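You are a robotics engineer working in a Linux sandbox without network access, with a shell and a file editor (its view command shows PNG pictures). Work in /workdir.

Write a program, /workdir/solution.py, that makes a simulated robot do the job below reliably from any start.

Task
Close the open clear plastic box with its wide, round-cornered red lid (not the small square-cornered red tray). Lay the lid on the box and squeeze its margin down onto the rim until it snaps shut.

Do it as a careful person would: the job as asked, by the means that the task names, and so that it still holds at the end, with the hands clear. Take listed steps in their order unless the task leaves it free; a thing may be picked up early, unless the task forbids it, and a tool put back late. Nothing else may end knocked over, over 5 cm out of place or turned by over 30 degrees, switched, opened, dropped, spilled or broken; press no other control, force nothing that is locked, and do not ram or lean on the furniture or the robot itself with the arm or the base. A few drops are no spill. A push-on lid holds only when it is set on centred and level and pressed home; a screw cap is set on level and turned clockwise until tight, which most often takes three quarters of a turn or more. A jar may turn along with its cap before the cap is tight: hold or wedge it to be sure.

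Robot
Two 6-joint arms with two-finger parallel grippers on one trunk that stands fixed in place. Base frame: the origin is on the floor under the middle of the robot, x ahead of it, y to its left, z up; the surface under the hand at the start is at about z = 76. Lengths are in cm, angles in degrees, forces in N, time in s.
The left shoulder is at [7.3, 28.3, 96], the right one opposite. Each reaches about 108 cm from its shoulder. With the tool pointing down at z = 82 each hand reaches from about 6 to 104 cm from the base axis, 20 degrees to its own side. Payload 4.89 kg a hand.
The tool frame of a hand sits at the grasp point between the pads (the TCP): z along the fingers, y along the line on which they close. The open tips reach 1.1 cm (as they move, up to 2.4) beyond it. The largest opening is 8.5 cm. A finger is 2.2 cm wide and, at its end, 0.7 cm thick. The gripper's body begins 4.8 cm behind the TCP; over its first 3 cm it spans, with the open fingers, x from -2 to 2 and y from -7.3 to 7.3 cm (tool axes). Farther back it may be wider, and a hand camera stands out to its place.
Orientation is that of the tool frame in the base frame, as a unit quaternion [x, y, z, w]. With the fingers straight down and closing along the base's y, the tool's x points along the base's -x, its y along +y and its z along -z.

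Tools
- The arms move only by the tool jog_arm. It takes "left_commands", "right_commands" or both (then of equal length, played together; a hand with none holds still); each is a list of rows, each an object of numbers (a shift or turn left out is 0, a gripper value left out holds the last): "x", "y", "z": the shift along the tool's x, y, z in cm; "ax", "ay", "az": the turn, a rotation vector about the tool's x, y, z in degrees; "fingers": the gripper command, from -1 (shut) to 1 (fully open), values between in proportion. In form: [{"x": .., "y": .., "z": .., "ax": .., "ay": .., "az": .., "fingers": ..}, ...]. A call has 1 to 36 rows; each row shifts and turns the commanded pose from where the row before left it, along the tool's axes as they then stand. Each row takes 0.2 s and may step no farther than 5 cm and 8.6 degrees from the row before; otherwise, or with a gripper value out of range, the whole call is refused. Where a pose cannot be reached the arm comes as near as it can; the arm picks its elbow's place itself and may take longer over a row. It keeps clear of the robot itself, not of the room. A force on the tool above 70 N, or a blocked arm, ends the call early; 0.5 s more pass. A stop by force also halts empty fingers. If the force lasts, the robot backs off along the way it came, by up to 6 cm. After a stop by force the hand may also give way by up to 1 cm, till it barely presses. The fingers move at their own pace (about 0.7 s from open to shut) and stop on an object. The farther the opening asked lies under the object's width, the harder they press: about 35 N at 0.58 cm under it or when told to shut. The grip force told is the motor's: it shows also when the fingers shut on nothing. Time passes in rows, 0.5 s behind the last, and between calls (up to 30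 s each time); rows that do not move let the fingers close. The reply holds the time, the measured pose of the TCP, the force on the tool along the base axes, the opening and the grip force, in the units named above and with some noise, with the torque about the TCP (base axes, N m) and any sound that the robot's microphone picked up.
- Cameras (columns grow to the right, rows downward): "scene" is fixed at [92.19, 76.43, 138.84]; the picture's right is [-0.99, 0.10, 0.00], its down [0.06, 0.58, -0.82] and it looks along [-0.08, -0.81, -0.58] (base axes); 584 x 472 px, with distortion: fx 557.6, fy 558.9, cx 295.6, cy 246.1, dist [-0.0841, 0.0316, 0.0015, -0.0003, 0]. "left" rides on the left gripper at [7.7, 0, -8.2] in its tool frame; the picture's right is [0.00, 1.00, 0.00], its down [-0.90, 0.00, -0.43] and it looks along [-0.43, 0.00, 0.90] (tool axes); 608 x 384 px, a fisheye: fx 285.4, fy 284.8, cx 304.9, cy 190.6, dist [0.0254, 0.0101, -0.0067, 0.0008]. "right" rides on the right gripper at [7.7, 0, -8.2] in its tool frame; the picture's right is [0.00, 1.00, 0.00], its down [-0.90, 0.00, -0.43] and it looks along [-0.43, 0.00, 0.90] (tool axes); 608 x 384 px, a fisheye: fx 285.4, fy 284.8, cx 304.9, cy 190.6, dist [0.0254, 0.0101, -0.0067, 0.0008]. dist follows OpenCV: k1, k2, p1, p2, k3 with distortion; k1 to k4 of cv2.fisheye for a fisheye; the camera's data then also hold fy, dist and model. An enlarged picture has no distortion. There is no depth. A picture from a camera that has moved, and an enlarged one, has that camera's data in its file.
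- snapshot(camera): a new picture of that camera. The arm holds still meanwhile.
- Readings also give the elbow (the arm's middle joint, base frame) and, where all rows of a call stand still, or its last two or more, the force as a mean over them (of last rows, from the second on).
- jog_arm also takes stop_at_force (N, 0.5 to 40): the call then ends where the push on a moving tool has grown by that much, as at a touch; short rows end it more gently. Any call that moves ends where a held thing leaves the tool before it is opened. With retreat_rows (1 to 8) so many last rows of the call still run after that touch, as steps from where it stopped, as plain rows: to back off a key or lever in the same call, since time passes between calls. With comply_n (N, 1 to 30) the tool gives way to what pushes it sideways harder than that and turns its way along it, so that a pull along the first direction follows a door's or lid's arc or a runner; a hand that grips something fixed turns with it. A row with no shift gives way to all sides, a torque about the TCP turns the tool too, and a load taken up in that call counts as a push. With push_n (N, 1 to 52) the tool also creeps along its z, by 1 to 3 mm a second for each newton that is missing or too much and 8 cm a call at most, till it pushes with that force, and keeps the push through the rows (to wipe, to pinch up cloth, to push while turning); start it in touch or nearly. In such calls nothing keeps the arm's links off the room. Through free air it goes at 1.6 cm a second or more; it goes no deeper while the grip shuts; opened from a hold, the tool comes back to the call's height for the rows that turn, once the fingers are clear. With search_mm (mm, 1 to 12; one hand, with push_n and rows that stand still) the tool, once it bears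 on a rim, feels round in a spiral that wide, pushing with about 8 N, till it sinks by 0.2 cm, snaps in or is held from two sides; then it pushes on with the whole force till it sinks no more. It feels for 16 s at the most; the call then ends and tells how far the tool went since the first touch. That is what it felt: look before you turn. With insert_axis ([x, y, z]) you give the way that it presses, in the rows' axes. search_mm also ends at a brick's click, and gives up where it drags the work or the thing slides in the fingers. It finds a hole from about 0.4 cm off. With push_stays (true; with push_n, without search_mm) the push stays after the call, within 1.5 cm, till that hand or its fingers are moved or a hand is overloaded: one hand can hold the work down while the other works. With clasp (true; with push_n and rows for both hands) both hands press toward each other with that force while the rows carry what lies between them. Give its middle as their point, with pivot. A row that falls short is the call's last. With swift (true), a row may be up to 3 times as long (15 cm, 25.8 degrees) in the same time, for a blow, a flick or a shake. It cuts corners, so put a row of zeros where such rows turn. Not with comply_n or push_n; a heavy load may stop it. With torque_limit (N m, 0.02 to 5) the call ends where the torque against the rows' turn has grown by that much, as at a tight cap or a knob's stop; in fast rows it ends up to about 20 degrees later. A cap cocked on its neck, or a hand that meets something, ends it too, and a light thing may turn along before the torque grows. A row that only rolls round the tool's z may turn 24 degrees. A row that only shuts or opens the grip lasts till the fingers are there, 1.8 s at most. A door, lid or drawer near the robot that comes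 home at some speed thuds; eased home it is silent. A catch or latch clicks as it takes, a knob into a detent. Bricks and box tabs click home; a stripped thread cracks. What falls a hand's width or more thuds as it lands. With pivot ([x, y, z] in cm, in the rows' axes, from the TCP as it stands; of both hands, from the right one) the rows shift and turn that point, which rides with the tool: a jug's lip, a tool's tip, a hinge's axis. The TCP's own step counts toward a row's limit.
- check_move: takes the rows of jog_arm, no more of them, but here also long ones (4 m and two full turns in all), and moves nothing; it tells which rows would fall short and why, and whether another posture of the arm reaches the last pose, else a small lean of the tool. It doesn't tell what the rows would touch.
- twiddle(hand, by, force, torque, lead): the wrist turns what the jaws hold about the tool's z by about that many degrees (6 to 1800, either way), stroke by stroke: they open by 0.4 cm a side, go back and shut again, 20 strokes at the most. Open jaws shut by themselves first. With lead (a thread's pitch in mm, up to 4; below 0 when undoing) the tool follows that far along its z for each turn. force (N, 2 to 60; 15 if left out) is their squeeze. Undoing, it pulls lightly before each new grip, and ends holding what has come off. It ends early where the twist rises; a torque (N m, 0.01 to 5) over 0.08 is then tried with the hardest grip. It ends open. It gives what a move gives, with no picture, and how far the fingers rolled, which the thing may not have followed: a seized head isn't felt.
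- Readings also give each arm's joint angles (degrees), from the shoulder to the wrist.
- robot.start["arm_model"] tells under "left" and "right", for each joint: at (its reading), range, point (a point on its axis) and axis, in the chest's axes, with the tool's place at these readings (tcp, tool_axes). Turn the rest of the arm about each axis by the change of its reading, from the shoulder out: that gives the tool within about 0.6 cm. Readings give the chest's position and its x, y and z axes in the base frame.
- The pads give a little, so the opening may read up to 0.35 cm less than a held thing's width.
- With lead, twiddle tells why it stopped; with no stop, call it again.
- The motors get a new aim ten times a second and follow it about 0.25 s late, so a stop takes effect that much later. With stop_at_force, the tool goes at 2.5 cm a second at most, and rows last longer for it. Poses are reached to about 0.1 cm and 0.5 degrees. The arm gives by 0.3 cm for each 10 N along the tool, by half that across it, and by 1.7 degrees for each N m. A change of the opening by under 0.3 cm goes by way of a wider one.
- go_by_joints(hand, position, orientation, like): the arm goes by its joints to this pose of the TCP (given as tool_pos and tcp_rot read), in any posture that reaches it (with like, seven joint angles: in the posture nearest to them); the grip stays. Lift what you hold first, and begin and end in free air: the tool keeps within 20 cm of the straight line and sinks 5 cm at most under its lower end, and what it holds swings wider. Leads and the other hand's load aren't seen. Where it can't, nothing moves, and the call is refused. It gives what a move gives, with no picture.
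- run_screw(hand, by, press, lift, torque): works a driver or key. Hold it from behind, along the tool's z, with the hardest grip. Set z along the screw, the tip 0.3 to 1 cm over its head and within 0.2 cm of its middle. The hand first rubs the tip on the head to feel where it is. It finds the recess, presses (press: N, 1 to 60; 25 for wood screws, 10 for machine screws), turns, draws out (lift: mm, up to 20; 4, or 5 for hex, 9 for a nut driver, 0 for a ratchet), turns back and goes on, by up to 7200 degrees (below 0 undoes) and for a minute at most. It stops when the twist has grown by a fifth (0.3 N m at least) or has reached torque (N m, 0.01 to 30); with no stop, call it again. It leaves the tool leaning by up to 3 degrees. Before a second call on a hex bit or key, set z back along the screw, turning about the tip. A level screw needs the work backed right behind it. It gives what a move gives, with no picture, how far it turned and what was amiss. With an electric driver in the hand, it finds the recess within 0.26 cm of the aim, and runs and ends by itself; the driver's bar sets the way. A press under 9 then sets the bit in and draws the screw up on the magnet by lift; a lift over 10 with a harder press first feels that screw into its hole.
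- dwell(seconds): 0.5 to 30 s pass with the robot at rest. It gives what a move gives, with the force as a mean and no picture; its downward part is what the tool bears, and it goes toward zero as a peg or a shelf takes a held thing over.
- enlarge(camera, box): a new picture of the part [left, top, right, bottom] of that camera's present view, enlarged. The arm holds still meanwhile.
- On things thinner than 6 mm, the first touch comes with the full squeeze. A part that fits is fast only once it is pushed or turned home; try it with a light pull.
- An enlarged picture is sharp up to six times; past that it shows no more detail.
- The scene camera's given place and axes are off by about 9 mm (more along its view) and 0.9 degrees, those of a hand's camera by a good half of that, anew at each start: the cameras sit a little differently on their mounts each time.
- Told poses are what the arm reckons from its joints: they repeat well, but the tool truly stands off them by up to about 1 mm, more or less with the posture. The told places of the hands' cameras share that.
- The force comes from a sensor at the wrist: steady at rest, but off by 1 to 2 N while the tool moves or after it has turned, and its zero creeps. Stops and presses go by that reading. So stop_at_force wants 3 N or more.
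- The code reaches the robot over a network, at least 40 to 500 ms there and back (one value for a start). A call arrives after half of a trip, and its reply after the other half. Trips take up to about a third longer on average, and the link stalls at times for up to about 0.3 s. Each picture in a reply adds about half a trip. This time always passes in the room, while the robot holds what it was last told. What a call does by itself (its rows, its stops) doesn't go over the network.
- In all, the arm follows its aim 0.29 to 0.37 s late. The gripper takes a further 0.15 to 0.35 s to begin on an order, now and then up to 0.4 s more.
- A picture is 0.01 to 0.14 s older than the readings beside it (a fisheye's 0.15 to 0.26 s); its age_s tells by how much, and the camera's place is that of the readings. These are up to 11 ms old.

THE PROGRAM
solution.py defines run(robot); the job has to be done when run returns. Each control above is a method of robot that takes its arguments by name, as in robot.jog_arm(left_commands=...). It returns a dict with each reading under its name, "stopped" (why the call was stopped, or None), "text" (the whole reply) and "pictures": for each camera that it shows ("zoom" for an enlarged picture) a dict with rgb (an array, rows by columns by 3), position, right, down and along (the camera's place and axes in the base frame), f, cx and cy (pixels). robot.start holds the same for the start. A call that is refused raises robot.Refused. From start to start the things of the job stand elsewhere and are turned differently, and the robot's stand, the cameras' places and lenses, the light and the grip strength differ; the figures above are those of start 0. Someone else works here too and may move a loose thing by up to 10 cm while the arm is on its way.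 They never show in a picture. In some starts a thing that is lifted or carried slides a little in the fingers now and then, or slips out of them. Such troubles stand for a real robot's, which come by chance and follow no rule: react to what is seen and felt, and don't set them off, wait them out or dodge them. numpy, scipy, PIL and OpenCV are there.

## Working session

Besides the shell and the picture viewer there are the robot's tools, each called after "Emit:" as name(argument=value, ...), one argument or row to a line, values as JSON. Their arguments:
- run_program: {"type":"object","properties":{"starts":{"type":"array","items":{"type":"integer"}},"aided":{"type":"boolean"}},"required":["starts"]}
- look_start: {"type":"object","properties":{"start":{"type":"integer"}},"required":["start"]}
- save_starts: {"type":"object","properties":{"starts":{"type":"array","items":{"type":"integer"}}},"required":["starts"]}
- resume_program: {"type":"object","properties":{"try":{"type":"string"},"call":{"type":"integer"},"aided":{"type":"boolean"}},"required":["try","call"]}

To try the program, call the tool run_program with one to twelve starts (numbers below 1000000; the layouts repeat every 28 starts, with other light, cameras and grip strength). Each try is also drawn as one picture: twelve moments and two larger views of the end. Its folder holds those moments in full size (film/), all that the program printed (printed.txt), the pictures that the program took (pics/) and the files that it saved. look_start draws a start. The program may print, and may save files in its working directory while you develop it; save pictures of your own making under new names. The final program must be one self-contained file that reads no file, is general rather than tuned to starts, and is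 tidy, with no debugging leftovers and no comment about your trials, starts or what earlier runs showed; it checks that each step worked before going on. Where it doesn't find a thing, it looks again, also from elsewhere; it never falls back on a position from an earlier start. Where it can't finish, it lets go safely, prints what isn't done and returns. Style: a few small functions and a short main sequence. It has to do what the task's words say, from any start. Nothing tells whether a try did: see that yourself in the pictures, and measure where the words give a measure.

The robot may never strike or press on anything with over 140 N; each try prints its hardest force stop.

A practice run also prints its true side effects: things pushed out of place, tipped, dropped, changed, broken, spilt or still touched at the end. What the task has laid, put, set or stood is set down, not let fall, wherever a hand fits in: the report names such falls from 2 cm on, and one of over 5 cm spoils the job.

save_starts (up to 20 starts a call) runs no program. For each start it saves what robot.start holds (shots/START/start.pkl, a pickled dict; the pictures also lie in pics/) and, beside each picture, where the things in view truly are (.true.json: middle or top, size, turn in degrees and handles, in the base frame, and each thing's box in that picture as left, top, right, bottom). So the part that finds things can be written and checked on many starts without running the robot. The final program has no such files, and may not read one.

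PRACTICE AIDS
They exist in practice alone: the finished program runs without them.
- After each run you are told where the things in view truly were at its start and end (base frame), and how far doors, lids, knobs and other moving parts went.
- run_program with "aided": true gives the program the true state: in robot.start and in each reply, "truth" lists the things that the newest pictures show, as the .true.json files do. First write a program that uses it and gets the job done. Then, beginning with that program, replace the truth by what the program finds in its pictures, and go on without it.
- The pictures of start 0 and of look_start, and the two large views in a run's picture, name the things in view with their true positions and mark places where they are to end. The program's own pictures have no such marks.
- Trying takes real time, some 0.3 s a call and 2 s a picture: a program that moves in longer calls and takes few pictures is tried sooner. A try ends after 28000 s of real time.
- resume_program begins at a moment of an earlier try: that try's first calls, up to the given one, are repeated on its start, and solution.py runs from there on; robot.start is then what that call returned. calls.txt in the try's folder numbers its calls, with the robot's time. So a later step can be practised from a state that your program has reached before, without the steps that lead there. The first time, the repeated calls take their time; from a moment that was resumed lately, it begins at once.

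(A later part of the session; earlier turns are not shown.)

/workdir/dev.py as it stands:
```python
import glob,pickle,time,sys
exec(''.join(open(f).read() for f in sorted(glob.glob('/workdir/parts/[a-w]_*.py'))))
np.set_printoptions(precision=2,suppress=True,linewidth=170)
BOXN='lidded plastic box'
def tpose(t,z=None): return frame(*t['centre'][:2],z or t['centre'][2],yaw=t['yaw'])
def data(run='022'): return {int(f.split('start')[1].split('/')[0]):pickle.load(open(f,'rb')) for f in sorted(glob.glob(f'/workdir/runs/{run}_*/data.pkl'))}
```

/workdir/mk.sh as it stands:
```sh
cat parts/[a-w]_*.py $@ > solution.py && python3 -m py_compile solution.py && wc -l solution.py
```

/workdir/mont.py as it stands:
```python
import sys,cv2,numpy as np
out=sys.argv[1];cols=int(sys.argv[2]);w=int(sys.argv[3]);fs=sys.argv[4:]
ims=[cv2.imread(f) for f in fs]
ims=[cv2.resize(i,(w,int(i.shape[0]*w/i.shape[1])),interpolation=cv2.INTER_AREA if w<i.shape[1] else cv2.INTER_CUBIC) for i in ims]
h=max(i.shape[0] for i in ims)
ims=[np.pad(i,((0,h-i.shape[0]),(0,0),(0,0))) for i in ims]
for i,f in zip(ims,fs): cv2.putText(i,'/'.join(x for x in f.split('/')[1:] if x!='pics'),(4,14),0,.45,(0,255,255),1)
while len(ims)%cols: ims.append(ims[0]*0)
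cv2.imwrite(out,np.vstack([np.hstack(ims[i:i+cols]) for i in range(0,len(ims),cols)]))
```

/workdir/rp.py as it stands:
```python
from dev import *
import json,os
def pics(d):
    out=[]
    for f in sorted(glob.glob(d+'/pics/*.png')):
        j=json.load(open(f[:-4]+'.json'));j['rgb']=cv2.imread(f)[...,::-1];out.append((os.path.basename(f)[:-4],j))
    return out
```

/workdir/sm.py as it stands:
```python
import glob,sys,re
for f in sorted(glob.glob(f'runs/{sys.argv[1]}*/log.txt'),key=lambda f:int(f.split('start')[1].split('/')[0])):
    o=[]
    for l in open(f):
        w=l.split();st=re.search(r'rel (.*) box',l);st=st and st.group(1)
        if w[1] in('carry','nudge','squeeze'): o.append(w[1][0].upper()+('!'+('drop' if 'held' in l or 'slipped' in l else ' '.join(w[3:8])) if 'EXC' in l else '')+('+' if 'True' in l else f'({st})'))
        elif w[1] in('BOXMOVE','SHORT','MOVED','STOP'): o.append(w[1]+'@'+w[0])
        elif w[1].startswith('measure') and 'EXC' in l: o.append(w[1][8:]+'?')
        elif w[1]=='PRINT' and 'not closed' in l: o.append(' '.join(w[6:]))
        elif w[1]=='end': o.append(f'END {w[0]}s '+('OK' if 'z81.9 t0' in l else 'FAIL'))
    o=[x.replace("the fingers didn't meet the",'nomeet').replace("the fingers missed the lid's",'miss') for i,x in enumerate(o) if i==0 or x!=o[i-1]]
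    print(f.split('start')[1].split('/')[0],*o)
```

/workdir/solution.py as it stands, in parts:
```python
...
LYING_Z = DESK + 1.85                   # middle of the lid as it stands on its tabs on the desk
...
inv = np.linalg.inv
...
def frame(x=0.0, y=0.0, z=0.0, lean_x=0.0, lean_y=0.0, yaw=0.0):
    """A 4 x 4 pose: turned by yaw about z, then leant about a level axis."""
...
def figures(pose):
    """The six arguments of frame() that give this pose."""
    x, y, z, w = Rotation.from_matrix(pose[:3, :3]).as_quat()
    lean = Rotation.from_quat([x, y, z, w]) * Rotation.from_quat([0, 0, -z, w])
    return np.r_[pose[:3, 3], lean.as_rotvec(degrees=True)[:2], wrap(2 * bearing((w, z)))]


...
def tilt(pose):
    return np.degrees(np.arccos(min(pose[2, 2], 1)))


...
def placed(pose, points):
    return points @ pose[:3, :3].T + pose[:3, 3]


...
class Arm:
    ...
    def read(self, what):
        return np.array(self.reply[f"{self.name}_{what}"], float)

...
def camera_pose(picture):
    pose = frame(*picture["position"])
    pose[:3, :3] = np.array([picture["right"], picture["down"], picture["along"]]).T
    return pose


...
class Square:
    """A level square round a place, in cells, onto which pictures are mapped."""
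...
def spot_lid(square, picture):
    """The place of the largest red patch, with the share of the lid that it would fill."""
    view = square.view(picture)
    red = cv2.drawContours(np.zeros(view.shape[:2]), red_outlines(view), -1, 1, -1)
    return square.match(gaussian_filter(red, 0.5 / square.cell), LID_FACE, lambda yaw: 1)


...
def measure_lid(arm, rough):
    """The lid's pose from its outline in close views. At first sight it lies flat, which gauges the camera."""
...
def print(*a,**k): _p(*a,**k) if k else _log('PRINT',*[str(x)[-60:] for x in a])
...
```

```bash
cd /workdir && cat runs/058*/err.txt 2>/dev/null | tail; python3 sm.py 058; grep -h "best_rim 3" runs/058*/log.txt | awk '{printf "%s ",$4}'
```

```text
12 C!drop(3.0 7.0 56 z81.5 t26) C!drop(2.0 6.6 33 z81.5 t32) C(0.8 -0.1 1 z82.8 t7) N(0.0 0.0 0 z82.1 t0) S(0.0 0.0 0 z81.9 t0) END 184s OK
15 C!drop(0.7 8.6 -65 z81.1 t23) C!drop(6.3 6.9 -18 z79.8 t40) C(0.8 0.1 37 z82.9 t0) C(0.7 -0.1 0 z82.8 t7) N(-0.0 0.0 -1 z82.1 t0) S(-0.0 0.0 -1 z81.9 t0) END 217s OK
17 C!drop(7.0 -20.6 -60 z77.8 t0) C!drop(-1.0 0.2 -23 z83.2 t7) C(-0.6 0.0 -2 z82.8 t7) N(0.1 -0.1 0 z82.1 t0) S(0.0 0.0 0 z81.9 t0) END 196s OK
21 C!drop(3.0 -5.5 -21 z81.5 t35) C!drop(4.7 -8.7 -78 z80.8 t21) C(-0.8 -0.3 0 z83.2 t7) N(-0.0 -0.0 0 z82.1 t0) S(-0.0 -0.0 1 z81.9 t0) END 228s OK
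43 C!drop(-1.2 31.4 -87 z77.8 t0) C!drop(0.5 8.0 -68 z81.3 t24) C!drop(1.0 7.9 -68 z81.3 t24) C(0.5 0.3 -1 z83.0 t10) N(-0.1 0.1 0 z82.1 t0) S(-0.0 0.0 0 z81.9 t0) END 204s OK
0.67 0.64 0.46 0.80 0.78 0.76 0.65 0.52 
```

```bash
cd /workdir && sh mk.sh && awk 'length>120{print FNR": "length}' solution.py; python3 - <<'E'
import ast,re
s=open('solution.py').read();t=ast.parse(s)
names=[n.name for n in ast.walk(t) if isinstance(n,(ast.FunctionDef,ast.ClassDef))]+[n.id for a in t.body if isinstance(a,ast.Assign) for n in ast.walk(a.targets[0]) if isinstance(n,ast.Name)]+[(a.asname or a.name) for n in t.body if isinstance(n,(ast.Import,ast.ImportFrom)) for a in n.names]
print('unused:',[n for n in names if len(re.findall(r'\b'+n+r'\b',s))<2])
print('longest:',sorted(((n.end_lineno-n.lineno+1,n.name) for n in ast.walk(t) if isinstance(n,ast.FunctionDef)),reverse=True)[:4])
E
grep -n "truth\|open(\|_log" solution.py; cp solution.py old/sol059.py
```

```text
640 solution.py
unused: ['run']
longest: [(23, 'measure_lid'), (22, 'match'), (17, 'carry'), (15, 'close_box')]
```

Emit:
run_program(
  starts=[236,237,238,239,240,241,242,243,244,245,246,247],
)

```text
start 236: the program ran to its end; ended at 133 s after 61 calls; force stops 0; side effects: none; picture: runs/059_start236/film.png
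truly, at the start (base frame, cm): lidded plastic box middle [104.4, 33.2, 79.0], turned 161.0 degrees; lid middle [81.3, -0.7, 77.8], turned -135.0 degrees; brass hex nut middle [69.3, -29.7, 78.5], turned -133.0 degrees; flat digital scale tare button middle [79.1, -21.8, 77.9], slid to -0.0 (shut 0.0, open 0.2); M8 thread gauge middle [69.3, -29.7, 77.7], turned -133.0 degrees; M6 thread gauge middle [63.6, -35.4, 77.7], turned -136.0 degrees
truly, at the end (base frame, cm): lidded plastic box middle [104.7, 32.9, 79.0], turned 161.0 degrees; thick hex bolt middle [51.4, -47.6, 78.2], turned -135.0 degrees; beech bolt stand middle [53.7, -45.3, 77.2], turned -135.0 degrees; marker pen middle [62.2, -48.1, 76.9], turned -127.0 degrees; M6 thread gauge middle [63.6, -35.4, 77.7], turned -136.0 degrees; white lens cloth middle [68.0, -64.9, 76.1], its own corners [[64.2, -57.4, 76.1], [64.3, -57.6, 76.2], [75.9, -66.8, 76.2], [75.9, -66.6, 76.1]], 54% lying open
truly, parts that move: flat digital scale tare button slides from 0 (shut) to 2 (open) mm: -0 at the start, -0 to -0 on the way, -0 at the end
The lid has snapped shut.

start 237: the program ran to its end; ended at 210 s after 103 calls; force stops 0; side effects: none; picture: runs/059_start237/film.png
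truly, at the start (base frame, cm): lidded plastic box middle [100.3, 16.7, 79.0], turned 79.0 degrees; flat digital scale tare button middle [79.1, -28.9, 77.9], slid to -0.0 (shut 0.0, open 0.2); brass hex nut middle [69.3, -36.8, 78.5], turned -133.0 degrees; M8 thread gauge middle [69.3, -36.8, 77.7], turned -133.0 degrees; M6 thread gauge middle [63.6, -42.4, 77.7], turned -136.0 degrees; flat digital scale middle [89.1, -31.1, 76.9], turned -135.0 degrees; lid middle [81.3, -7.8, 77.8], turned -135.0 degrees; bench sponge middle [80.6, -48.1, 77.6]; glass cleaner bottle trigger middle [90.6, -55.3, 94.0], turned to -0.0 degrees (shut 0.0, open 20.0); thin hex bolt middle [56.1, -50.0, 77.8], turned -135.0 degrees; marker pen middle [62.2, -55.1, 76.9], turned -127.0 degrees; beech bolt stand middle [53.7, -52.3, 77.2], turned -135.0 degrees; glass cleaner bottle middle [89.1, -58.0, 87.2], turned -120.0 degrees; thick hex bolt middle [51.4, -54.7, 78.2], turned -135.0 degrees
truly, at the end (base frame, cm): lidded plastic box middle [100.8, 16.0, 79.0], turned 82.0 degrees; thick hex bolt middle [51.4, -54.7, 78.2], turned -135.0 degrees; beech bolt stand middle [53.7, -52.3, 77.2], turned -135.0 degrees; marker pen middle [62.2, -55.1, 76.9], turned -127.0 degrees; M6 thread gauge middle [63.6, -42.4, 77.7], turned -136.0 degrees; brass hex nut middle [69.3, -36.8, 78.5], turned -133.0 degrees; M8 thread gauge middle [69.3, -36.8, 77.7], turned -133.0 degrees
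truly, parts that move: flat digital scale tare button slides from 0 (shut) to 2 (open) mm: -0 at the start, -0 to -0 on the way, -0 at the end; glass cleaner bottle trigger turns from 0 (shut) to 20 (open) degrees: -0 at the start, -0 to -0 on the way, -0 at the end
Looking again: stopped in row 7 (left hand): the held thing left the tool; the commanded pose is now the measured one
Looking again: stopped in row 13 (left hand): the held thing left the tool; the commanded pose is now the measured one
The lid has snapped shut.

start 238: the program ran to its end; ended at 172 s after 82 calls; force stops 0; side effects: none; picture: runs/059_start238/film.png
truly, at the start (base frame, cm): lidded plastic box middle [108.1, 29.8, 79.0], turned -177.0 degrees; brass hex nut middle [72.8, -33.2, 78.5], turned -133.0 degrees; M8 thread gauge middle [72.8, -33.2, 77.7], turned -133.0 degrees; M6 thread gauge middle [67.2, -38.9, 77.7], turned -136.0 degrees; flat digital scale tare button middle [82.7, -25.4, 77.9], slid to -0.0 (shut 0.0, open 0.2); thin hex bolt middle [59.6, -46.4, 77.8], turned -135.0 degrees
truly, at the end (base frame, cm): lidded plastic box middle [108.4, 29.8, 79.0], turned -177.0 degrees; thick hex bolt middle [54.9, -51.1, 78.2], turned -135.0 degrees; beech bolt stand middle [57.3, -48.8, 77.2], turned -135.0 degrees; marker pen middle [65.8, -51.6, 76.9], turned -127.0 degrees; M6 thread gauge middle [67.2, -38.9, 77.7], turned -136.0 degrees
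truly, parts that move: flat digital scale tare button slides from 0 (shut) to 2 (open) mm: -0 at the start, -0 to -0 on the way, -0 at the end
Looking again: stopped in row 7 (left hand): the held thing left the tool; the commanded pose is now the measured one
The lid has snapped shut.

start 239: the program ran to its end; ended at 147 s after 77 calls; force stops 0; side effects: none; picture: runs/059_start239/film.png
truly, at the start (base frame, cm): lidded plastic box middle [104.4, 13.6, 79.0], turned 130.0 degrees; brass hex nut middle [69.3, -36.8, 78.5], turned -133.0 degrees; M8 thread gauge middle [69.3, -36.8, 77.7], turned -133.0 degrees; flat digital scale tare button middle [79.1, -28.9, 77.9], slid to -0.0 (shut 0.0, open 0.2); M6 thread gauge middle [63.6, -42.4, 77.7], turned -136.0 degrees; lid middle [81.3, -7.8, 77.8], turned -135.0 degrees; thin hex bolt middle [56.1, -50.0, 77.8], turned -135.0 degrees; beech bolt stand middle [53.7, -52.3, 77.2], turned -135.0 degrees
truly, at the end (base frame, cm): lidded plastic box middle [104.6, 13.3, 79.0], turned 131.0 degrees; thick hex bolt middle [51.4, -54.7, 78.2], turned -135.0 degrees; beech bolt stand middle [53.7, -52.3, 77.2], turned -135.0 degrees; marker pen middle [62.2, -55.2, 76.9], turned -127.0 degrees; M6 thread gauge middle [63.6, -42.4, 77.7], turned -136.0 degrees; M8 thread gauge middle [69.3, -36.8, 77.7], turned -133.0 degrees
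truly, parts that move: flat digital scale tare button slides from 0 (shut) to 2 (open) mm: -0 at the start, -0 to -0 on the way, -0 at the end
The lid has snapped shut.

start 240: the program ran to its end; ended at 113 s after 61 calls; force stops 0; side effects: none; picture: runs/059_start240/film.png
truly, at the start (base frame, cm): lidded plastic box middle [101.0, 19.9, 79.0], turned 131.0 degrees; brass hex nut middle [69.3, -29.7, 78.5], turned -133.0 degrees; M8 thread gauge middle [69.3, -29.7, 77.7], turned -133.0 degrees; M6 thread gauge middle [63.6, -35.3, 77.7], turned -136.0 degrees; flat digital scale tare button middle [79.1, -21.8, 77.9], slid to -0.0 (shut 0.0, open 0.2); lid middle [81.3, -0.7, 77.8], turned -135.0 degrees; thin hex bolt middle [56.1, -42.9, 77.8], turned -135.0 degrees; beech bolt stand middle [53.7, -45.2, 77.2], turned -135.0 degrees; thick hex bolt middle [51.4, -47.6, 78.2], turned -135.0 degrees
truly, at the end (base frame, cm): lidded plastic box middle [101.6, 19.3, 79.0], turned 131.0 degrees; thick hex bolt middle [51.4, -47.6, 78.2], turned -135.0 degrees; beech bolt stand middle [53.7, -45.2, 77.2], turned -135.0 degrees; marker pen middle [62.2, -48.1, 76.9], turned -127.0 degrees; M6 thread gauge middle [63.6, -35.3, 77.7], turned -136.0 degrees; white lens cloth middle [68.0, -64.9, 76.1], its own corners [[64.2, -57.4, 76.1], [64.3, -57.6, 76.2], [76.0, -66.8, 76.2], [75.9, -66.6, 76.1]], 54% lying open
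truly, parts that move: flat digital scale tare button slides from 0 (shut) to 2 (open) mm: -0 at the start, -0 to -0 on the way, -0 at the end
The lid has snapped shut.

start 241: the program ran to its end; ended at 115 s after 61 calls; force stops 0; side effects: none; picture: runs/059_start241/film.png
truly, at the start (base frame, cm): lidded plastic box middle [102.9, 27.8, 79.0], turned -50.0 degrees; brass hex nut middle [69.3, -36.8, 78.5], turned -133.0 degrees; flat digital scale tare button middle [79.1, -28.9, 77.9], slid to -0.0 (shut 0.0, open 0.2); M8 thread gauge middle [69.3, -36.8, 77.7], turned -133.0 degrees; lid middle [81.3, -7.8, 77.8], turned -135.0 degrees; M6 thread gauge middle [63.6, -42.4, 77.7], turned -136.0 degrees; flat digital scale middle [89.1, -31.1, 76.9], turned -135.0 degrees; thin hex bolt middle [56.1, -50.0, 77.8], turned -135.0 degrees
truly, at the end (base frame, cm): lidded plastic box middle [103.2, 27.4, 79.0], turned -50.0 degrees; thick hex bolt middle [51.4, -54.7, 78.2], turned -135.0 degrees; beech bolt stand middle [53.7, -52.3, 77.2], turned -135.0 degrees; marker pen middle [62.2, -55.1, 76.9], turned -127.0 degrees; M6 thread gauge middle [63.6, -42.4, 77.7], turned -136.0 degrees; M8 thread gauge middle [69.3, -36.8, 77.7], turned -133.0 degrees
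truly, parts that move: flat digital scale tare button slides from 0 (shut) to 2 (open) mm: -0 at the start, -0 to -0 on the way, -0 at the end
The lid has snapped shut.

start 242: the program ran to its end; ended at 204 s after 103 calls; force stops 0; side effects: none; picture: runs/059_start242/film.png
truly, at the start (base frame, cm): lidded plastic box middle [105.1, 18.2, 79.0], turned -34.0 degrees; brass hex nut middle [69.3, -36.8, 78.5], turned -133.0 degrees; M8 thread gauge middle [69.3, -36.8, 77.7], turned -133.0 degrees; M6 thread gauge middle [63.6, -42.4, 77.7], turned -136.0 degrees; flat digital scale tare button middle [79.1, -28.9, 77.9], slid to -0.0 (shut 0.0, open 0.2); thin hex bolt middle [56.1, -50.0, 77.8], turned -135.0 degrees; lid middle [81.3, -7.8, 77.8], turned -135.0 degrees; beech bolt stand middle [53.7, -52.3, 77.2], turned -135.0 degrees; thick hex bolt middle [51.4, -54.7, 78.2], turned -135.0 degrees
truly, at the end (base frame, cm): lidded plastic box middle [105.4, 18.1, 79.0], turned -35.0 degrees; thick hex bolt middle [51.4, -54.7, 78.2], turned -135.0 degrees; beech bolt stand middle [53.7, -52.3, 77.2], turned -135.0 degrees; marker pen middle [62.2, -55.2, 76.9], turned -127.0 degrees; M6 thread gauge middle [63.6, -42.4, 77.7], turned -136.0 degrees; M8 thread gauge middle [69.3, -36.8, 77.7], turned -133.0 degrees
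truly, parts that move: flat digital scale tare button slides from 0 (shut) to 2 (open) mm: -0 at the start, -0 to -0 on the way, -0 at the end
Looking again: stopped in row 10 (left hand): the held thing left the tool; the commanded pose is now the measured one
Looking again: stopped in row 11 (left hand): the held thing left the tool; the commanded pose is now the measured one
The lid has snapped shut.

start 243: the program ran to its end; ended at 112 s after 61 calls; force stops 0; side effects: none; picture: runs/059_start243/film.png
truly, at the start (base frame, cm): lidded plastic box middle [96.9, 8.2, 79.0], turned -62.0 degrees; brass hex nut middle [69.3, -36.8, 78.5], turned -133.0 degrees; M8 thread gauge middle [69.3, -36.8, 77.7], turned -133.0 degrees; M6 thread gauge middle [63.6, -42.4, 77.7], turned -136.0 degrees; flat digital scale tare button middle [79.1, -28.9, 77.9], slid to -0.0 (shut 0.0, open 0.2); thin hex bolt middle [56.1, -50.0, 77.8], turned -135.0 degrees; beech bolt stand middle [53.7, -52.3, 77.2], turned -135.0 degrees; thick hex bolt middle [51.4, -54.7, 78.2], turned -135.0 degrees; bench sponge middle [80.6, -48.1, 77.6]; marker pen middle [62.2, -55.1, 76.9], turned -127.0 degrees; flat digital scale middle [89.1, -31.1, 76.9], turned -135.0 degrees; lid middle [81.3, -7.8, 77.8], turned -135.0 degrees; glass cleaner bottle middle [89.1, -58.0, 87.2], turned -120.0 degrees
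truly, at the end (base frame, cm): lidded plastic box middle [97.5, 7.4, 79.0], turned -62.0 degrees; thick hex bolt middle [51.4, -54.7, 78.2], turned -135.0 degrees; beech bolt stand middle [53.7, -52.3, 77.2], turned -135.0 degrees; marker pen middle [62.2, -55.1, 76.9], turned -127.0 degrees; M6 thread gauge middle [63.6, -42.4, 77.7], turned -136.0 degrees; brass hex nut middle [69.3, -36.8, 78.5], turned -133.0 degrees; M8 thread gauge middle [69.3, -36.8, 77.7], turned -133.0 degrees
truly, parts that move: flat digital scale tare button slides from 0 (shut) to 2 (open) mm: -0 at the start, -0 to -0 on the way, -0 at the end
The lid has snapped shut.

start 244: the program ran to its end; ended at 116 s after 61 calls; force stops 0; side effects: none; picture: runs/059_start244/film.png
truly, at the start (base frame, cm): lidded plastic box middle [102.9, 29.6, 79.0], turned -78.0 degrees; lid middle [81.3, -7.8, 77.8], turned -135.0 degrees; brass hex nut middle [69.3, -36.8, 78.5], turned -133.0 degrees; flat digital scale tare button middle [79.1, -28.9, 77.9], slid to -0.0 (shut 0.0, open 0.2)
truly, at the end (base frame, cm): lidded plastic box middle [103.0, 28.6, 79.0], turned -78.0 degrees; thick hex bolt middle [51.4, -54.7, 78.2], turned -135.0 degrees; beech bolt stand middle [53.7, -52.3, 77.2], turned -135.0 degrees; marker pen middle [62.2, -55.1, 76.9], turned -127.0 degrees; M6 thread gauge middle [63.6, -42.4, 77.7], turned -136.0 degrees; M8 thread gauge middle [69.3, -36.8, 77.7], turned -133.0 degrees
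truly, parts that move: flat digital scale tare button slides from 0 (shut) to 2 (open) mm: -0 at the start, -0 to -0 on the way, -0 at the end
The lid has snapped shut.

start 245: the program ran to its end; ended at 128 s after 63 calls; force stops 0; side effects: none; picture: runs/059_start245/film.png
truly, at the start (base frame, cm): lidded plastic box middle [93.0, -0.2, 79.0], turned -85.0 degrees; brass hex nut middle [69.3, -43.8, 78.5], turned -133.0 degrees; M8 thread gauge middle [69.3, -43.8, 77.7], turned -133.0 degrees; M6 thread gauge middle [63.6, -49.5, 77.7], turned -136.0 degrees; flat digital scale tare button middle [79.1, -36.0, 77.9], slid to -0.0 (shut 0.0, open 0.2); thin hex bolt middle [56.1, -57.0, 77.8], turned -135.0 degrees; beech bolt stand middle [53.7, -59.4, 77.2], turned -135.0 degrees; thick hex bolt middle [51.4, -61.8, 78.2], turned -135.0 degrees; marker pen middle [62.2, -62.2, 76.9], turned -127.0 degrees; glass cleaner bottle trigger middle [90.6, -62.4, 94.0], turned to -0.0 degrees (shut 0.0, open 20.0); bench sponge middle [80.6, -55.2, 77.6]; flat digital scale middle [89.1, -38.2, 76.9], turned -135.0 degrees; lid middle [81.3, -14.8, 77.8], turned -135.0 degrees
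truly, at the end (base frame, cm): lidded plastic box middle [93.1, -0.6, 79.0], turned -85.0 degrees; thick hex bolt middle [51.4, -61.8, 78.2], turned -135.0 degrees; thin hex bolt middle [56.1, -57.0, 77.8], turned -135.0 degrees; beech bolt stand middle [53.7, -59.4, 77.2], turned -135.0 degrees; M6 thread gauge middle [63.6, -49.5, 77.7], turned -136.0 degrees; marker pen middle [62.2, -62.2, 76.9], turned -127.0 degrees; brass hex nut middle [69.3, -43.8, 78.5], turned -133.0 degrees; M8 thread gauge middle [69.3, -43.8, 77.7], turned -133.0 degrees
truly, parts that move: flat digital scale tare button slides from 0 (shut) to 2 (open) mm: -0 at the start, -0 to -0 on the way, -0 at the end; glass cleaner bottle trigger turns from 0 (shut) to 20 (open) degrees: -0 at the start, -0 to -0 on the way, -0 at the end
The lid has snapped shut.

start 246: the program ran to its end; ended at 147 s after 82 calls; force stops 0; side effects: none; picture: runs/059_start246/film.png
truly, at the start (base frame, cm): lidded plastic box middle [96.2, 7.4, 79.0], turned 135.0 degrees; brass hex nut middle [69.3, -36.8, 78.5], turned -133.0 degrees; M8 thread gauge middle [69.3, -36.8, 77.7], turned -133.0 degrees; flat digital scale tare button middle [79.1, -28.9, 77.9], slid to -0.0 (shut 0.0, open 0.2); M6 thread gauge middle [63.6, -42.4, 77.7], turned -136.0 degrees; thin hex bolt middle [56.1, -50.0, 77.8], turned -135.0 degrees; lid middle [81.3, -7.8, 77.8], turned -135.0 degrees; flat digital scale middle [89.1, -31.1, 76.9], turned -135.0 degrees; bench sponge middle [80.6, -48.1, 77.6]; beech bolt stand middle [53.7, -52.3, 77.2], turned -135.0 degrees; marker pen middle [62.2, -55.1, 76.9], turned -127.0 degrees; thick hex bolt middle [51.4, -54.7, 78.2], turned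 -135.0 degrees; glass cleaner bottle middle [89.1, -58.0, 87.2], turned -120.0 degrees
truly, at the end (base frame, cm): lidded plastic box middle [96.7, 7.0, 79.0], turned 135.0 degrees; thick hex bolt middle [51.4, -54.7, 78.2], turned -135.0 degrees; beech bolt stand middle [53.7, -52.3, 77.2], turned -135.0 degrees; marker pen middle [62.2, -55.1, 76.9], turned -127.0 degrees; M6 thread gauge middle [63.6, -42.4, 77.7], turned -136.0 degrees; M8 thread gauge middle [69.3, -36.8, 77.7], turned -133.0 degrees
truly, parts that move: flat digital scale tare button slides from 0 (shut) to 2 (open) mm: -0 at the start, -0 to -0 on the way, -0 at the end
Looking again: stopped in row 7 (left hand): the held thing left the tool; the commanded pose is now the measured one
The lid has snapped shut.

start 247: the program ran to its end; ended at 210 s after 97 calls; force stops 0; side effects: none; picture: runs/059_start247/film.png
truly, at the start (base frame, cm): lidded plastic box middle [91.6, 9.9, 79.0], turned 130.0 degrees; brass hex nut middle [69.3, -36.8, 78.5], turned -133.0 degrees; flat digital scale tare button middle [79.1, -28.9, 77.9], slid to -0.0 (shut 0.0, open 0.2); M8 thread gauge middle [69.3, -36.8, 77.7], turned -133.0 degrees; lid middle [81.3, -7.8, 77.8], turned -135.0 degrees; M6 thread gauge middle [63.6, -42.4, 77.7], turned -136.0 degrees; flat digital scale middle [89.1, -31.1, 76.9], turned -135.0 degrees; thin hex bolt middle [56.1, -50.0, 77.8], turned -135.0 degrees; bench sponge middle [80.6, -48.1, 77.6]; beech bolt stand middle [53.7, -52.3, 77.2], turned -135.0 degrees; thick hex bolt middle [51.4, -54.7, 78.2], turned -135.0 degrees; marker pen middle [62.2, -55.1, 76.9], turned -127.0 degrees
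truly, at the end (base frame, cm): lidded plastic box middle [92.0, 9.5, 79.0], turned 129.0 degrees; thick hex bolt middle [51.4, -54.7, 78.2], turned -135.0 degrees; beech bolt stand middle [53.7, -52.3, 77.2], turned -135.0 degrees; marker pen middle [62.2, -55.1, 76.9], turned -127.0 degrees; M6 thread gauge middle [63.6, -42.4, 77.7], turned -136.0 degrees; brass hex nut middle [69.3, -36.8, 78.5], turned -133.0 degrees; M8 thread gauge middle [69.3, -36.8, 77.7], turned -133.0 degrees
truly, parts that move: flat digital scale tare button slides from 0 (shut) to 2 (open) mm: -0 at the start, -0 to -0 on the way, -0 at the end
Looking again: stopped in row 8 (left hand): the held thing left the tool; the commanded pose is now the measured one
Looking again: stopped in row 16 (left hand): the held thing left the tool; the commanded pose is now the measured one
The lid has snapped shut.
```

Emit:
run_program(
  starts=[248,249,250,251,280,282,283,284,286,288,289,291],
)

```text
start 248: the program ran to its end; ended at 115 s after 61 calls; force stops 0; side effects: none; picture: runs/060_start248/film.png
truly, at the start (base frame, cm): lidded plastic box middle [98.1, 19.8, 79.0], turned -119.0 degrees; brass hex nut middle [76.4, -36.8, 78.5], turned -133.0 degrees; M8 thread gauge middle [76.4, -36.8, 77.7], turned -133.0 degrees; M6 thread gauge middle [70.7, -42.4, 77.7], turned -136.0 degrees; flat digital scale tare button middle [86.2, -28.9, 77.9], slid to -0.0 (shut 0.0, open 0.2); thin hex bolt middle [63.2, -50.0, 77.8], turned -135.0 degrees; lid middle [88.4, -7.8, 77.8], turned -135.0 degrees; beech bolt stand middle [60.8, -52.3, 77.2], turned -135.0 degrees
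truly, at the end (base frame, cm): lidded plastic box middle [98.4, 20.3, 79.0], turned -119.0 degrees; thick hex bolt middle [58.5, -54.7, 78.2], turned -135.0 degrees; beech bolt stand middle [60.8, -52.3, 77.2], turned -135.0 degrees; marker pen middle [69.3, -55.2, 76.9], turned -127.0 degrees; M6 thread gauge middle [70.7, -42.4, 77.7], turned -136.0 degrees
truly, parts that move: flat digital scale tare button slides from 0 (shut) to 2 (open) mm: -0 at the start, -0 to -0 on the way, -0 at the end; top tool pedestal drawer slides from 0 (shut) to 455 (open) mm: 0 at the start, 0 to 0 on the way, 0 at the end
The lid has snapped shut.

start 249: the program ran to its end; ended at 116 s after 61 calls; force stops 0; side effects: none; picture: runs/060_start249/film.png
truly, at the start (base frame, cm): lidded plastic box middle [102.3, 15.6, 79.0], turned 146.0 degrees; brass hex nut middle [69.3, -36.8, 78.5], turned -133.0 degrees; M8 thread gauge middle [69.3, -36.8, 77.7], turned -133.0 degrees; M6 thread gauge middle [63.6, -42.4, 77.7], turned -136.0 degrees; flat digital scale tare button middle [79.1, -28.9, 77.9], slid to -0.0 (shut 0.0, open 0.2); lid middle [81.3, -7.8, 77.8], turned -135.0 degrees; thin hex bolt middle [56.1, -50.0, 77.8], turned -135.0 degrees
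truly, at the end (base frame, cm): lidded plastic box middle [102.6, 15.4, 79.0], turned 146.0 degrees; thick hex bolt middle [51.4, -54.7, 78.2], turned -135.0 degrees; beech bolt stand middle [53.7, -52.3, 77.2], turned -135.0 degrees; thin hex bolt middle [56.1, -50.0, 77.8], turned -135.0 degrees; marker pen middle [62.2, -55.2, 76.9], turned -127.0 degrees; M6 thread gauge middle [63.6, -42.4, 77.7], turned -136.0 degrees; brass hex nut middle [69.3, -36.8, 78.5], turned -133.0 degrees; M8 thread gauge middle [69.3, -36.8, 77.7], turned -133.0 degrees
truly, parts that move: flat digital scale tare button slides from 0 (shut) to 2 (open) mm: -0 at the start, -0 to -0 on the way, -0 at the end
The lid has snapped shut.

start 250: the program ran to its end; ended at 120 s after 63 calls; force stops 0; side effects: none; picture: runs/060_start250/film.png
truly, at the start (base frame, cm): lidded plastic box middle [74.4, 28.2, 79.0], turned 54.0 degrees; lid middle [78.0, -33.0, 77.8], turned -90.0 degrees; thin hex bolt middle [86.6, 30.8, 76.8], turned -12.0 degrees; black hex nut middle [87.0, 26.7, 76.7], turned -70.0 degrees; undersize washer middle [86.9, 22.8, 76.5], turned -90.0 degrees; pen middle [87.5, 45.0, 76.5], turned -94.0 degrees; blue goods tray middle [89.0, 27.0, 77.1], turned -90.0 degrees; long hex bolt middle [91.0, 31.0, 76.9], turned 10.0 degrees; large washer middle [91.0, 23.0, 76.5], turned -90.0 degrees
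truly, at the end (base frame, cm): lidded plastic box middle [74.7, 28.5, 79.0], turned 53.0 degrees
truly, parts that move: flat digital scale tare button slides from 0 (shut) to 2 (open) mm: -0 at the start, -0 to -0 on the way, -0 at the end; clear lot key slides from 0 (shut) to 4 (open) mm: -0 at the start, -0 to -0 on the way, -0 at the end; add to lot key slides from 0 (shut) to 4 (open) mm: -0 at the start, -0 to -0 on the way, -0 at the end; measure key slides from 0 (shut) to 4 (open) mm: -0 at the start, -0 to -0 on the way, -0 at the end; field knob turns from -35 (shut) to 35 (open) degrees: -35 at the start, -35 to -35 on the way, -35 at the end; back light switch turns from -22 (shut) to 22 (open) degrees: 22 at the start, 22 to 22 on the way, 22 at the end; count key slides from 0 (shut) to 4 (open) mm: -0 at the start, -0 to -0 on the way, -0 at the end; main switch turns from -22 (shut) to 22 (open) degrees: 22 at the start, 22 to 22 on the way, 22 at the end
The lid has snapped shut.

start 251: the program ran to its end; ended at 150 s after 82 calls; force stops 0; side effects: none; picture: runs/060_start251/film.png
truly, at the start (base frame, cm): lidded plastic box middle [103.3, 32.6, 79.0], turned -34.0 degrees; lid middle [81.3, -0.7, 77.8], turned -135.0 degrees; brass hex nut middle [69.3, -29.7, 78.5], turned -133.0 degrees; flat digital scale tare button middle [79.1, -21.8, 77.9], slid to -0.0 (shut 0.0, open 0.2); M8 thread gauge middle [69.3, -29.7, 77.7], turned -133.0 degrees; M6 thread gauge middle [63.6, -35.3, 77.7], turned -136.0 degrees
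truly, at the end (base frame, cm): lidded plastic box middle [103.6, 32.5, 79.0], turned -34.0 degrees; thick hex bolt middle [51.4, -47.6, 78.2], turned -135.0 degrees; beech bolt stand middle [53.7, -45.2, 77.2], turned -135.0 degrees; marker pen middle [62.2, -48.1, 76.9], turned -127.0 degrees; M6 thread gauge middle [63.6, -35.3, 77.7], turned -136.0 degrees; white lens cloth middle [68.0, -64.9, 76.1], its own corners [[64.2, -57.4, 76.1], [64.3, -57.6, 76.2], [76.0, -66.8, 76.2], [75.9, -66.6, 76.1]], 54% lying open
truly, parts that move: flat digital scale tare button slides from 0 (shut) to 2 (open) mm: -0 at the start, -0 to -0 on the way, -0 at the end
Looking again: stopped in row 8 (left hand): the held thing left the tool; the commanded pose is now the measured one
The lid has snapped shut.

start 280: the program ran to its end; ended at 169 s after 82 calls; force stops 0; side effects: none; picture: runs/060_start280/film.png
truly, at the start (base frame, cm): lidded plastic box middle [105.6, 22.9, 79.0], turned 138.0 degrees; lid middle [84.9, -11.3, 77.8], turned -135.0 degrees; brass hex nut middle [72.8, -40.3, 78.5], turned -133.0 degrees; flat digital scale tare button middle [82.7, -32.5, 77.9], slid to -0.0 (shut 0.0, open 0.2); M8 thread gauge middle [72.8, -40.3, 77.7], turned -133.0 degrees; M6 thread gauge middle [67.2, -46.0, 77.7], turned -136.0 degrees
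truly, at the end (base frame, cm): lidded plastic box middle [105.9, 22.8, 79.0], turned 138.0 degrees; thick hex bolt middle [54.9, -58.2, 78.2], turned -135.0 degrees; beech bolt stand middle [57.3, -55.9, 77.2], turned -135.0 degrees; M6 thread gauge middle [67.2, -46.0, 77.7], turned -136.0 degrees; marker pen middle [65.8, -58.7, 76.9], turned -127.0 degrees; M8 thread gauge middle [72.8, -40.3, 77.7], turned -133.0 degrees
truly, parts that move: flat digital scale tare button slides from 0 (shut) to 2 (open) mm: -0 at the start, -0 to -0 on the way, -0 at the end
Looking again: stopped in row 7 (left hand): the held thing left the tool; the commanded pose is now the measured one
The lid has snapped shut.

start 282: the program ran to its end; ended at 114 s after 61 calls; force stops 0; side effects: none; picture: runs/060_start282/film.png
truly, at the start (base frame, cm): lidded plastic box middle [95.8, 31.2, 79.0], turned 42.0 degrees; brass hex nut middle [69.3, -29.7, 78.5], turned -133.0 degrees; M8 thread gauge middle [69.3, -29.7, 77.7], turned -133.0 degrees; flat digital scale tare button middle [79.1, -21.8, 77.9], slid to -0.0 (shut 0.0, open 0.2); M6 thread gauge middle [63.6, -35.3, 77.7], turned -136.0 degrees; lid middle [81.3, -0.7, 77.8], turned -135.0 degrees; thin hex bolt middle [56.1, -42.9, 77.8], turned -135.0 degrees; beech bolt stand middle [53.7, -45.2, 77.2], turned -135.0 degrees; thick hex bolt middle [51.4, -47.6, 78.2], turned -135.0 degrees; flat digital scale middle [89.1, -24.0, 76.9], turned -135.0 degrees
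truly, at the end (base frame, cm): lidded plastic box middle [96.2, 31.6, 79.0], turned 43.0 degrees; thick hex bolt middle [51.4, -47.6, 78.2], turned -135.0 degrees; beech bolt stand middle [53.7, -45.2, 77.2], turned -135.0 degrees; marker pen middle [62.2, -48.1, 76.9], turned -127.0 degrees; M6 thread gauge middle [63.6, -35.3, 77.7], turned -136.0 degrees; white lens cloth middle [68.0, -64.9, 76.1], its own corners [[64.2, -57.4, 76.1], [64.3, -57.6, 76.2], [76.0, -66.8, 76.2], [75.9, -66.6, 76.1]], 54% lying open
truly, parts that move: flat digital scale tare button slides from 0 (shut) to 2 (open) mm: -0 at the start, -0 to -0 on the way, -0 at the end
The lid has snapped shut.

start 283: the program ran to its end; ended at 125 s after 63 calls; force stops 0; side effects: none; picture: runs/060_start283/film.png
truly, at the start (base frame, cm): lidded plastic box middle [84.1, 6.2, 79.0], turned 51.0 degrees; brass hex nut middle [72.8, -40.3, 78.5], turned -133.0 degrees; M8 thread gauge middle [72.8, -40.3, 77.7], turned -133.0 degrees; flat digital scale tare button middle [82.7, -32.5, 77.9], slid to -0.0 (shut 0.0, open 0.2); lid middle [84.9, -11.3, 77.8], turned -135.0 degrees; M6 thread gauge middle [67.2, -46.0, 77.7], turned -136.0 degrees
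truly, at the end (base frame, cm): lidded plastic box middle [84.4, 6.5, 79.0], turned 51.0 degrees; thick hex bolt middle [54.9, -58.2, 78.2], turned -135.0 degrees; beech bolt stand middle [57.3, -55.9, 77.2], turned -135.0 degrees; M6 thread gauge middle [67.2, -46.0, 77.7], turned -136.0 degrees; marker pen middle [65.8, -58.7, 76.9], turned -127.0 degrees; brass hex nut middle [72.8, -40.3, 78.5], turned -133.0 degrees; M8 thread gauge middle [72.8, -40.3, 77.7], turned -133.0 degrees
truly, parts that move: flat digital scale tare button slides from 0 (shut) to 2 (open) mm: -0 at the start, -0 to -0 on the way, -0 at the end
The lid has snapped shut.

start 284: the program ran to its end; ended at 169 s after 81 calls; force stops 0; side effects: none; picture: runs/060_start284/film.png
truly, at the start (base frame, cm): lidded plastic box middle [87.9, 15.6, 79.0], turned -168.0 degrees; brass hex nut middle [69.3, -36.8, 78.5], turned -133.0 degrees; M8 thread gauge middle [69.3, -36.8, 77.7], turned -133.0 degrees; flat digital scale tare button middle [79.1, -28.9, 77.9], slid to -0.0 (shut 0.0, open 0.2); M6 thread gauge middle [63.6, -42.4, 77.7], turned -136.0 degrees; lid middle [81.3, -7.8, 77.8], turned -135.0 degrees; thin hex bolt middle [56.1, -50.0, 77.8], turned -135.0 degrees; flat digital scale middle [89.1, -31.1, 76.9], turned -135.0 degrees; bench sponge middle [80.6, -48.1, 77.6]; beech bolt stand middle [53.7, -52.3, 77.2], turned -135.0 degrees
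truly, at the end (base frame, cm): lidded plastic box middle [88.3, 15.7, 79.0], turned -168.0 degrees; thick hex bolt middle [51.4, -54.7, 78.2], turned -135.0 degrees; beech bolt stand middle [53.7, -52.3, 77.2], turned -135.0 degrees; marker pen middle [62.2, -55.1, 76.9], turned -127.0 degrees; M6 thread gauge middle [63.6, -42.4, 77.7], turned -136.0 degrees; brass hex nut middle [69.3, -36.8, 78.5], turned -133.0 degrees; M8 thread gauge middle [69.3, -36.8, 77.7], turned -133.0 degrees
truly, parts that move: flat digital scale tare button slides from 0 (shut) to 2 (open) mm: -0 at the start, -0 to -0 on the way, -0 at the end
Looking again: the fingers missed the lid's margin
The lid has snapped shut.

start 286: the program ran to its end; ended at 130 s after 61 calls; force stops 0; side effects: none; picture: runs/060_start286/film.png
truly, at the start (base frame, cm): lidded plastic box middle [103.6, 27.4, 79.0], turned 151.0 degrees; brass hex nut middle [69.3, -36.8, 78.5], turned -133.0 degrees; lid middle [81.3, -7.8, 77.8], turned -135.0 degrees; M8 thread gauge middle [69.3, -36.8, 77.7], turned -133.0 degrees; flat digital scale tare button middle [79.1, -28.9, 77.9], slid to -0.0 (shut 0.0, open 0.2); M6 thread gauge middle [63.6, -42.4, 77.7], turned -136.0 degrees; thin hex bolt middle [56.1, -50.0, 77.8], turned -135.0 degrees; beech bolt stand middle [53.7, -52.3, 77.2], turned -135.0 degrees
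truly, at the end (base frame, cm): lidded plastic box middle [103.9, 27.2, 79.0], turned 150.0 degrees; thick hex bolt middle [51.4, -54.7, 78.2], turned -135.0 degrees; beech bolt stand middle [53.7, -52.3, 77.2], turned -135.0 degrees; marker pen middle [62.2, -55.2, 76.9], turned -127.0 degrees; M6 thread gauge middle [63.6, -42.4, 77.7], turned -136.0 degrees; brass hex nut middle [69.3, -36.8, 78.5], turned -133.0 degrees; M8 thread gauge middle [69.3, -36.8, 77.7], turned -133.0 degrees
truly, parts that move: flat digital scale tare button slides from 0 (shut) to 2 (open) mm: -0 at the start, -0 to -0 on the way, -0 at the end
The lid has snapped shut.

start 288: the program ran to its end; ended at 114 s after 61 calls; force stops 0; side effects: none; picture: runs/060_start288/film.png
truly, at the start (base frame, cm): lidded plastic box middle [96.2, 25.2, 79.0], turned -52.0 degrees; brass hex nut middle [72.8, -33.2, 78.5], turned -133.0 degrees; M8 thread gauge middle [72.8, -33.2, 77.7], turned -133.0 degrees; M6 thread gauge middle [67.2, -38.9, 77.7], turned -136.0 degrees; flat digital scale tare button middle [82.7, -25.4, 77.9], slid to -0.0 (shut 0.0, open 0.2); lid middle [84.9, -4.2, 77.8], turned -135.0 degrees; thin hex bolt middle [59.6, -46.4, 77.8], turned -135.0 degrees
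truly, at the end (base frame, cm): lidded plastic box middle [96.5, 24.9, 79.0], turned -52.0 degrees; thick hex bolt middle [54.9, -51.1, 78.2], turned -135.0 degrees; beech bolt stand middle [57.3, -48.8, 77.2], turned -135.0 degrees; marker pen middle [65.8, -51.6, 76.9], turned -127.0 degrees; M6 thread gauge middle [67.2, -38.9, 77.7], turned -136.0 degrees
truly, parts that move: flat digital scale tare button slides from 0 (shut) to 2 (open) mm: -0 at the start, -0 to -0 on the way, -0 at the end
The lid has snapped shut.

start 289: the program ran to its end; ended at 165 s after 67 calls; force stops 0; side effects: none; picture: runs/060_start289/film.png
truly, at the start (base frame, cm): lidded plastic box middle [99.1, -2.5, 79.0], turned 49.0 degrees; brass hex nut middle [69.3, -43.8, 78.5], turned -133.0 degrees; M8 thread gauge middle [69.3, -43.8, 77.7], turned -133.0 degrees; M6 thread gauge middle [63.6, -49.5, 77.7], turned -136.0 degrees; flat digital scale tare button middle [79.1, -36.0, 77.9], slid to -0.0 (shut 0.0, open 0.2); lid middle [81.3, -14.8, 77.8], turned -135.0 degrees; thin hex bolt middle [56.1, -57.0, 77.8], turned -135.0 degrees; beech bolt stand middle [53.8, -59.4, 77.2], turned -135.0 degrees; thick hex bolt middle [51.4, -61.7, 78.2], turned -135.0 degrees; flat digital scale middle [89.1, -38.2, 76.9], turned -135.0 degrees; marker pen middle [62.2, -62.2, 76.9], turned -127.0 degrees
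truly, at the end (base frame, cm): lidded plastic box middle [99.4, -2.1, 79.0], turned 49.0 degrees; thick hex bolt middle [51.4, -61.7, 78.2], turned -135.0 degrees; beech bolt stand middle [53.8, -59.4, 77.2], turned -135.0 degrees; M6 thread gauge middle [63.6, -49.5, 77.7], turned -136.0 degrees; marker pen middle [62.2, -62.2, 76.9], turned -127.0 degrees; brass hex nut middle [69.3, -43.8, 78.5], turned -133.0 degrees; M8 thread gauge middle [69.3, -43.8, 77.7], turned -133.0 degrees
truly, parts that move: flat digital scale tare button slides from 0 (shut) to 2 (open) mm: -0 at the start, -0 to -0 on the way, -0 at the end
The lid has snapped shut.

start 291: the program ran to its end; ended at 153 s after 82 calls; force stops 0; side effects: none; picture: runs/060_start291/film.png
truly, at the start (base frame, cm): lidded plastic box middle [107.8, 24.7, 79.0], turned 27.0 degrees; brass hex nut middle [69.3, -36.8, 78.5], turned -133.0 degrees; M8 thread gauge middle [69.3, -36.8, 77.7], turned -133.0 degrees; lid middle [81.3, -7.8, 77.8], turned -135.0 degrees; flat digital scale tare button middle [79.1, -28.9, 77.9], slid to -0.0 (shut 0.0, open 0.2); M6 thread gauge middle [63.6, -42.4, 77.7], turned -136.0 degrees; thin hex bolt middle [56.1, -50.0, 77.8], turned -135.0 degrees; beech bolt stand middle [53.7, -52.3, 77.2], turned -135.0 degrees
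truly, at the end (base frame, cm): lidded plastic box middle [108.4, 24.9, 79.0], turned 27.0 degrees; thick hex bolt middle [51.4, -54.7, 78.2], turned -135.0 degrees; beech bolt stand middle [53.7, -52.3, 77.2], turned -135.0 degrees; marker pen middle [62.2, -55.2, 76.9], turned -127.0 degrees; M6 thread gauge middle [63.6, -42.4, 77.7], turned -136.0 degrees; brass hex nut middle [69.3, -36.8, 78.5], turned -133.0 degrees; M8 thread gauge middle [69.3, -36.8, 77.7], turned -133.0 degrees
truly, parts that move: flat digital scale tare button slides from 0 (shut) to 2 (open) mm: -0 at the start, -0 to -0 on the way, -0 at the end
Looking again: stopped in row 10 (left hand): the held thing left the tool; the commanded pose is now the measured one
The lid has snapped shut.
```

```bash
cd /workdir; cat > t28.py <<'E'
from rp import *
END={236:(104.7,32.9,161),237:(100.8,16,82),238:(108.4,29.8,-177),239:(104.6,13.3,131),240:(101.6,19.3,131),241:(103.2,27.4,-50),242:(105.4,18.1,-35),243:(97.5,7.4,-62),244:(103,28.6,-78),245:(93.1,-.6,-85),246:(96.7,7,135),247:(92,9.5,129),248:(98.4,20.3,-119),249:(102.6,15.4,146),250:(74.7,28.5,53),251:(103.6,32.5,-34),280:(105.9,22.8,138),282:(96.2,31.6,43),283:(84.4,6.5,51),284:(88.3,15.7,-168),286:(103.9,27.2,150),288:(96.5,24.9,-52),289:(99.4,-2.1,49),291:(108.4,24.9,27)}
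def load(f): j=json.load(open(f[:-4]+'.json'));j['rgb']=cv2.imread(f)[...,::-1];return j
R=[]
for d in sorted(glob.glob('runs/059_*')+glob.glob('runs/060_*')):
    s=int(d.split('start')[1]);F=sorted(glob.glob(d+'/pics/*.png'))[3:];eye=F[-4].split('_')[-1]
    i=next(i for i,f in enumerate(F) if f.endswith(eye) and all('zoom' in g for g in F[i+1:i+4]))
    class A:
        mount=np.zeros(3)
        def close_views(s,r): return s.v
    a=A();a.v=[load(f) for f in F[i+1:i+4]];c=np.mean([placed(camera_pose(v),np.array([0,-7.7,27.5])) for v in a.v],0)
    measure_lid(a,spot_lid(Square(frame(*c[:2],LYING_Z),14,.16),a.v[0])[0])
    a.v=[load(f) for f in F[-3:]];box=frame(*END[s][:2],82.1,yaw=END[s][2]);lid=measure_lid(a,box);e=figures(inv(box)@lid)
    R.append([np.hypot(*e[:2]),lid[2,3],tilt(lid),abs(e[5])])
R=np.array(R);print(len(R),'off, z, tilt, yaw: min',R.min(0),'median',np.median(R,0),'max',R.max(0))
E
python3 t28.py; python3 mont.py my/m.png 6 260 $(ls runs/059_*/film/11_*.png runs/060_*/film/11_*.png); cmp solution.py runs/060_start291/solution.py && echo same
```

```text
24 off, z, tilt, yaw: min [ 0.02 81.84  0.12  0.01] median [ 0.14 81.96  0.64  0.32] max [ 0.25 82.12  2.1   0.98]
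same
```

View /workdir/my/m.png

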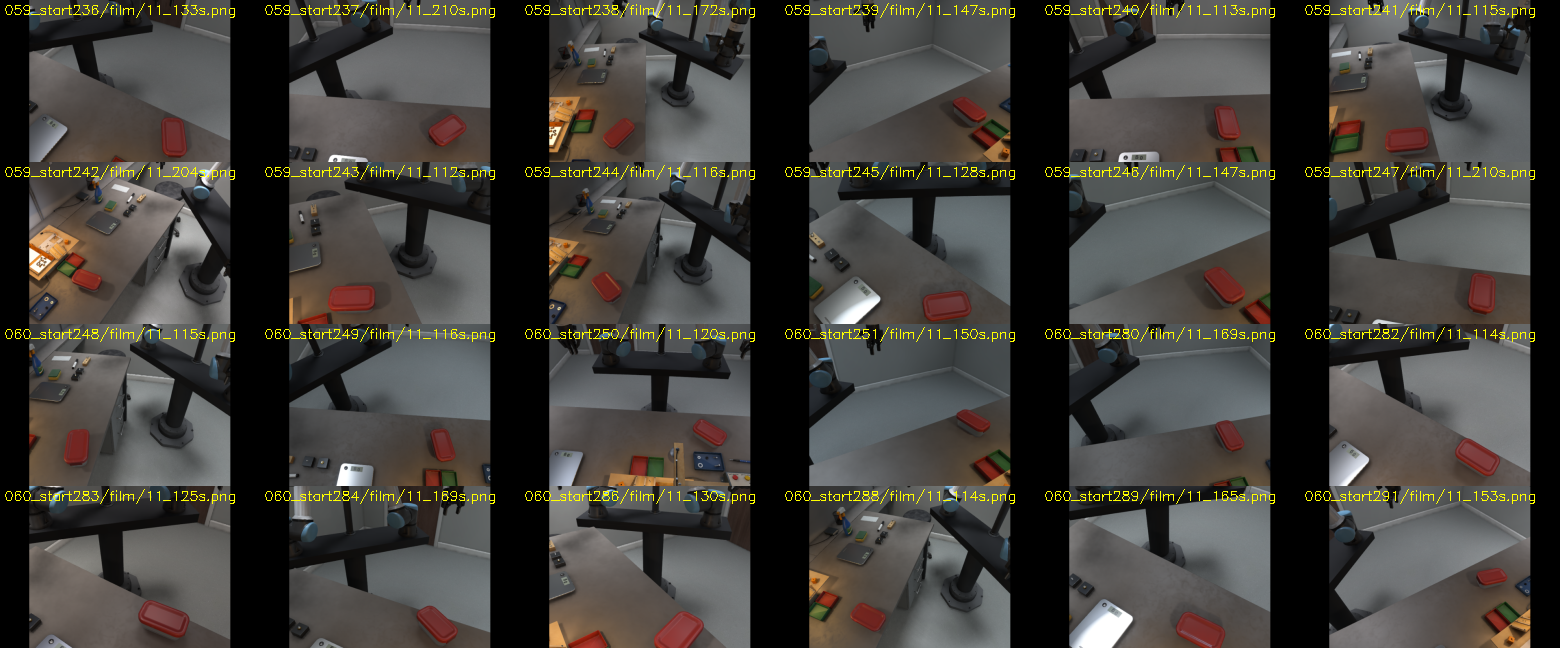

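```bash
cd /workdir && cmp solution.py runs/059_start236/solution.py && echo tested-version; grep -n -i "truth\|open(\|_log\|debug\|trial\|layout\|imwrite" solution.py; tail -28 solution.py
```

```text
tested-version

def close_box(arm, lid, seat):
    """Work and look in turn, until the lid has been heard to snap and is seen on the box."""
    home, steps = lid, 0
    for _ in range(30):
        try:
            lid = next_step(arm, lid, seat, home, afresh=steps > 4)
            steps += 1
        except Failed as failure:
            print("Looking again:", failure)
        lid = find_lid(arm, lid)
        if lid[2, 3] < SEATED_Z - 1.5:
            seat, steps = check_box(arm, seat), 0
        elif arm.heard_snap or arm.other.heard_snap:
            return
    raise Stuck("the lid didn't snap shut")


def run(robot):
    left, right = Arm(robot, "left"), Arm(robot, "right")
    left.other, right.other = right, left
    park(left, right)
    try:
        close_box(*survey(left))
        print("The lid has snapped shut.")
    except Stuck as failure:
        print("The box is not closed:", failure)
    park(left, right)
```

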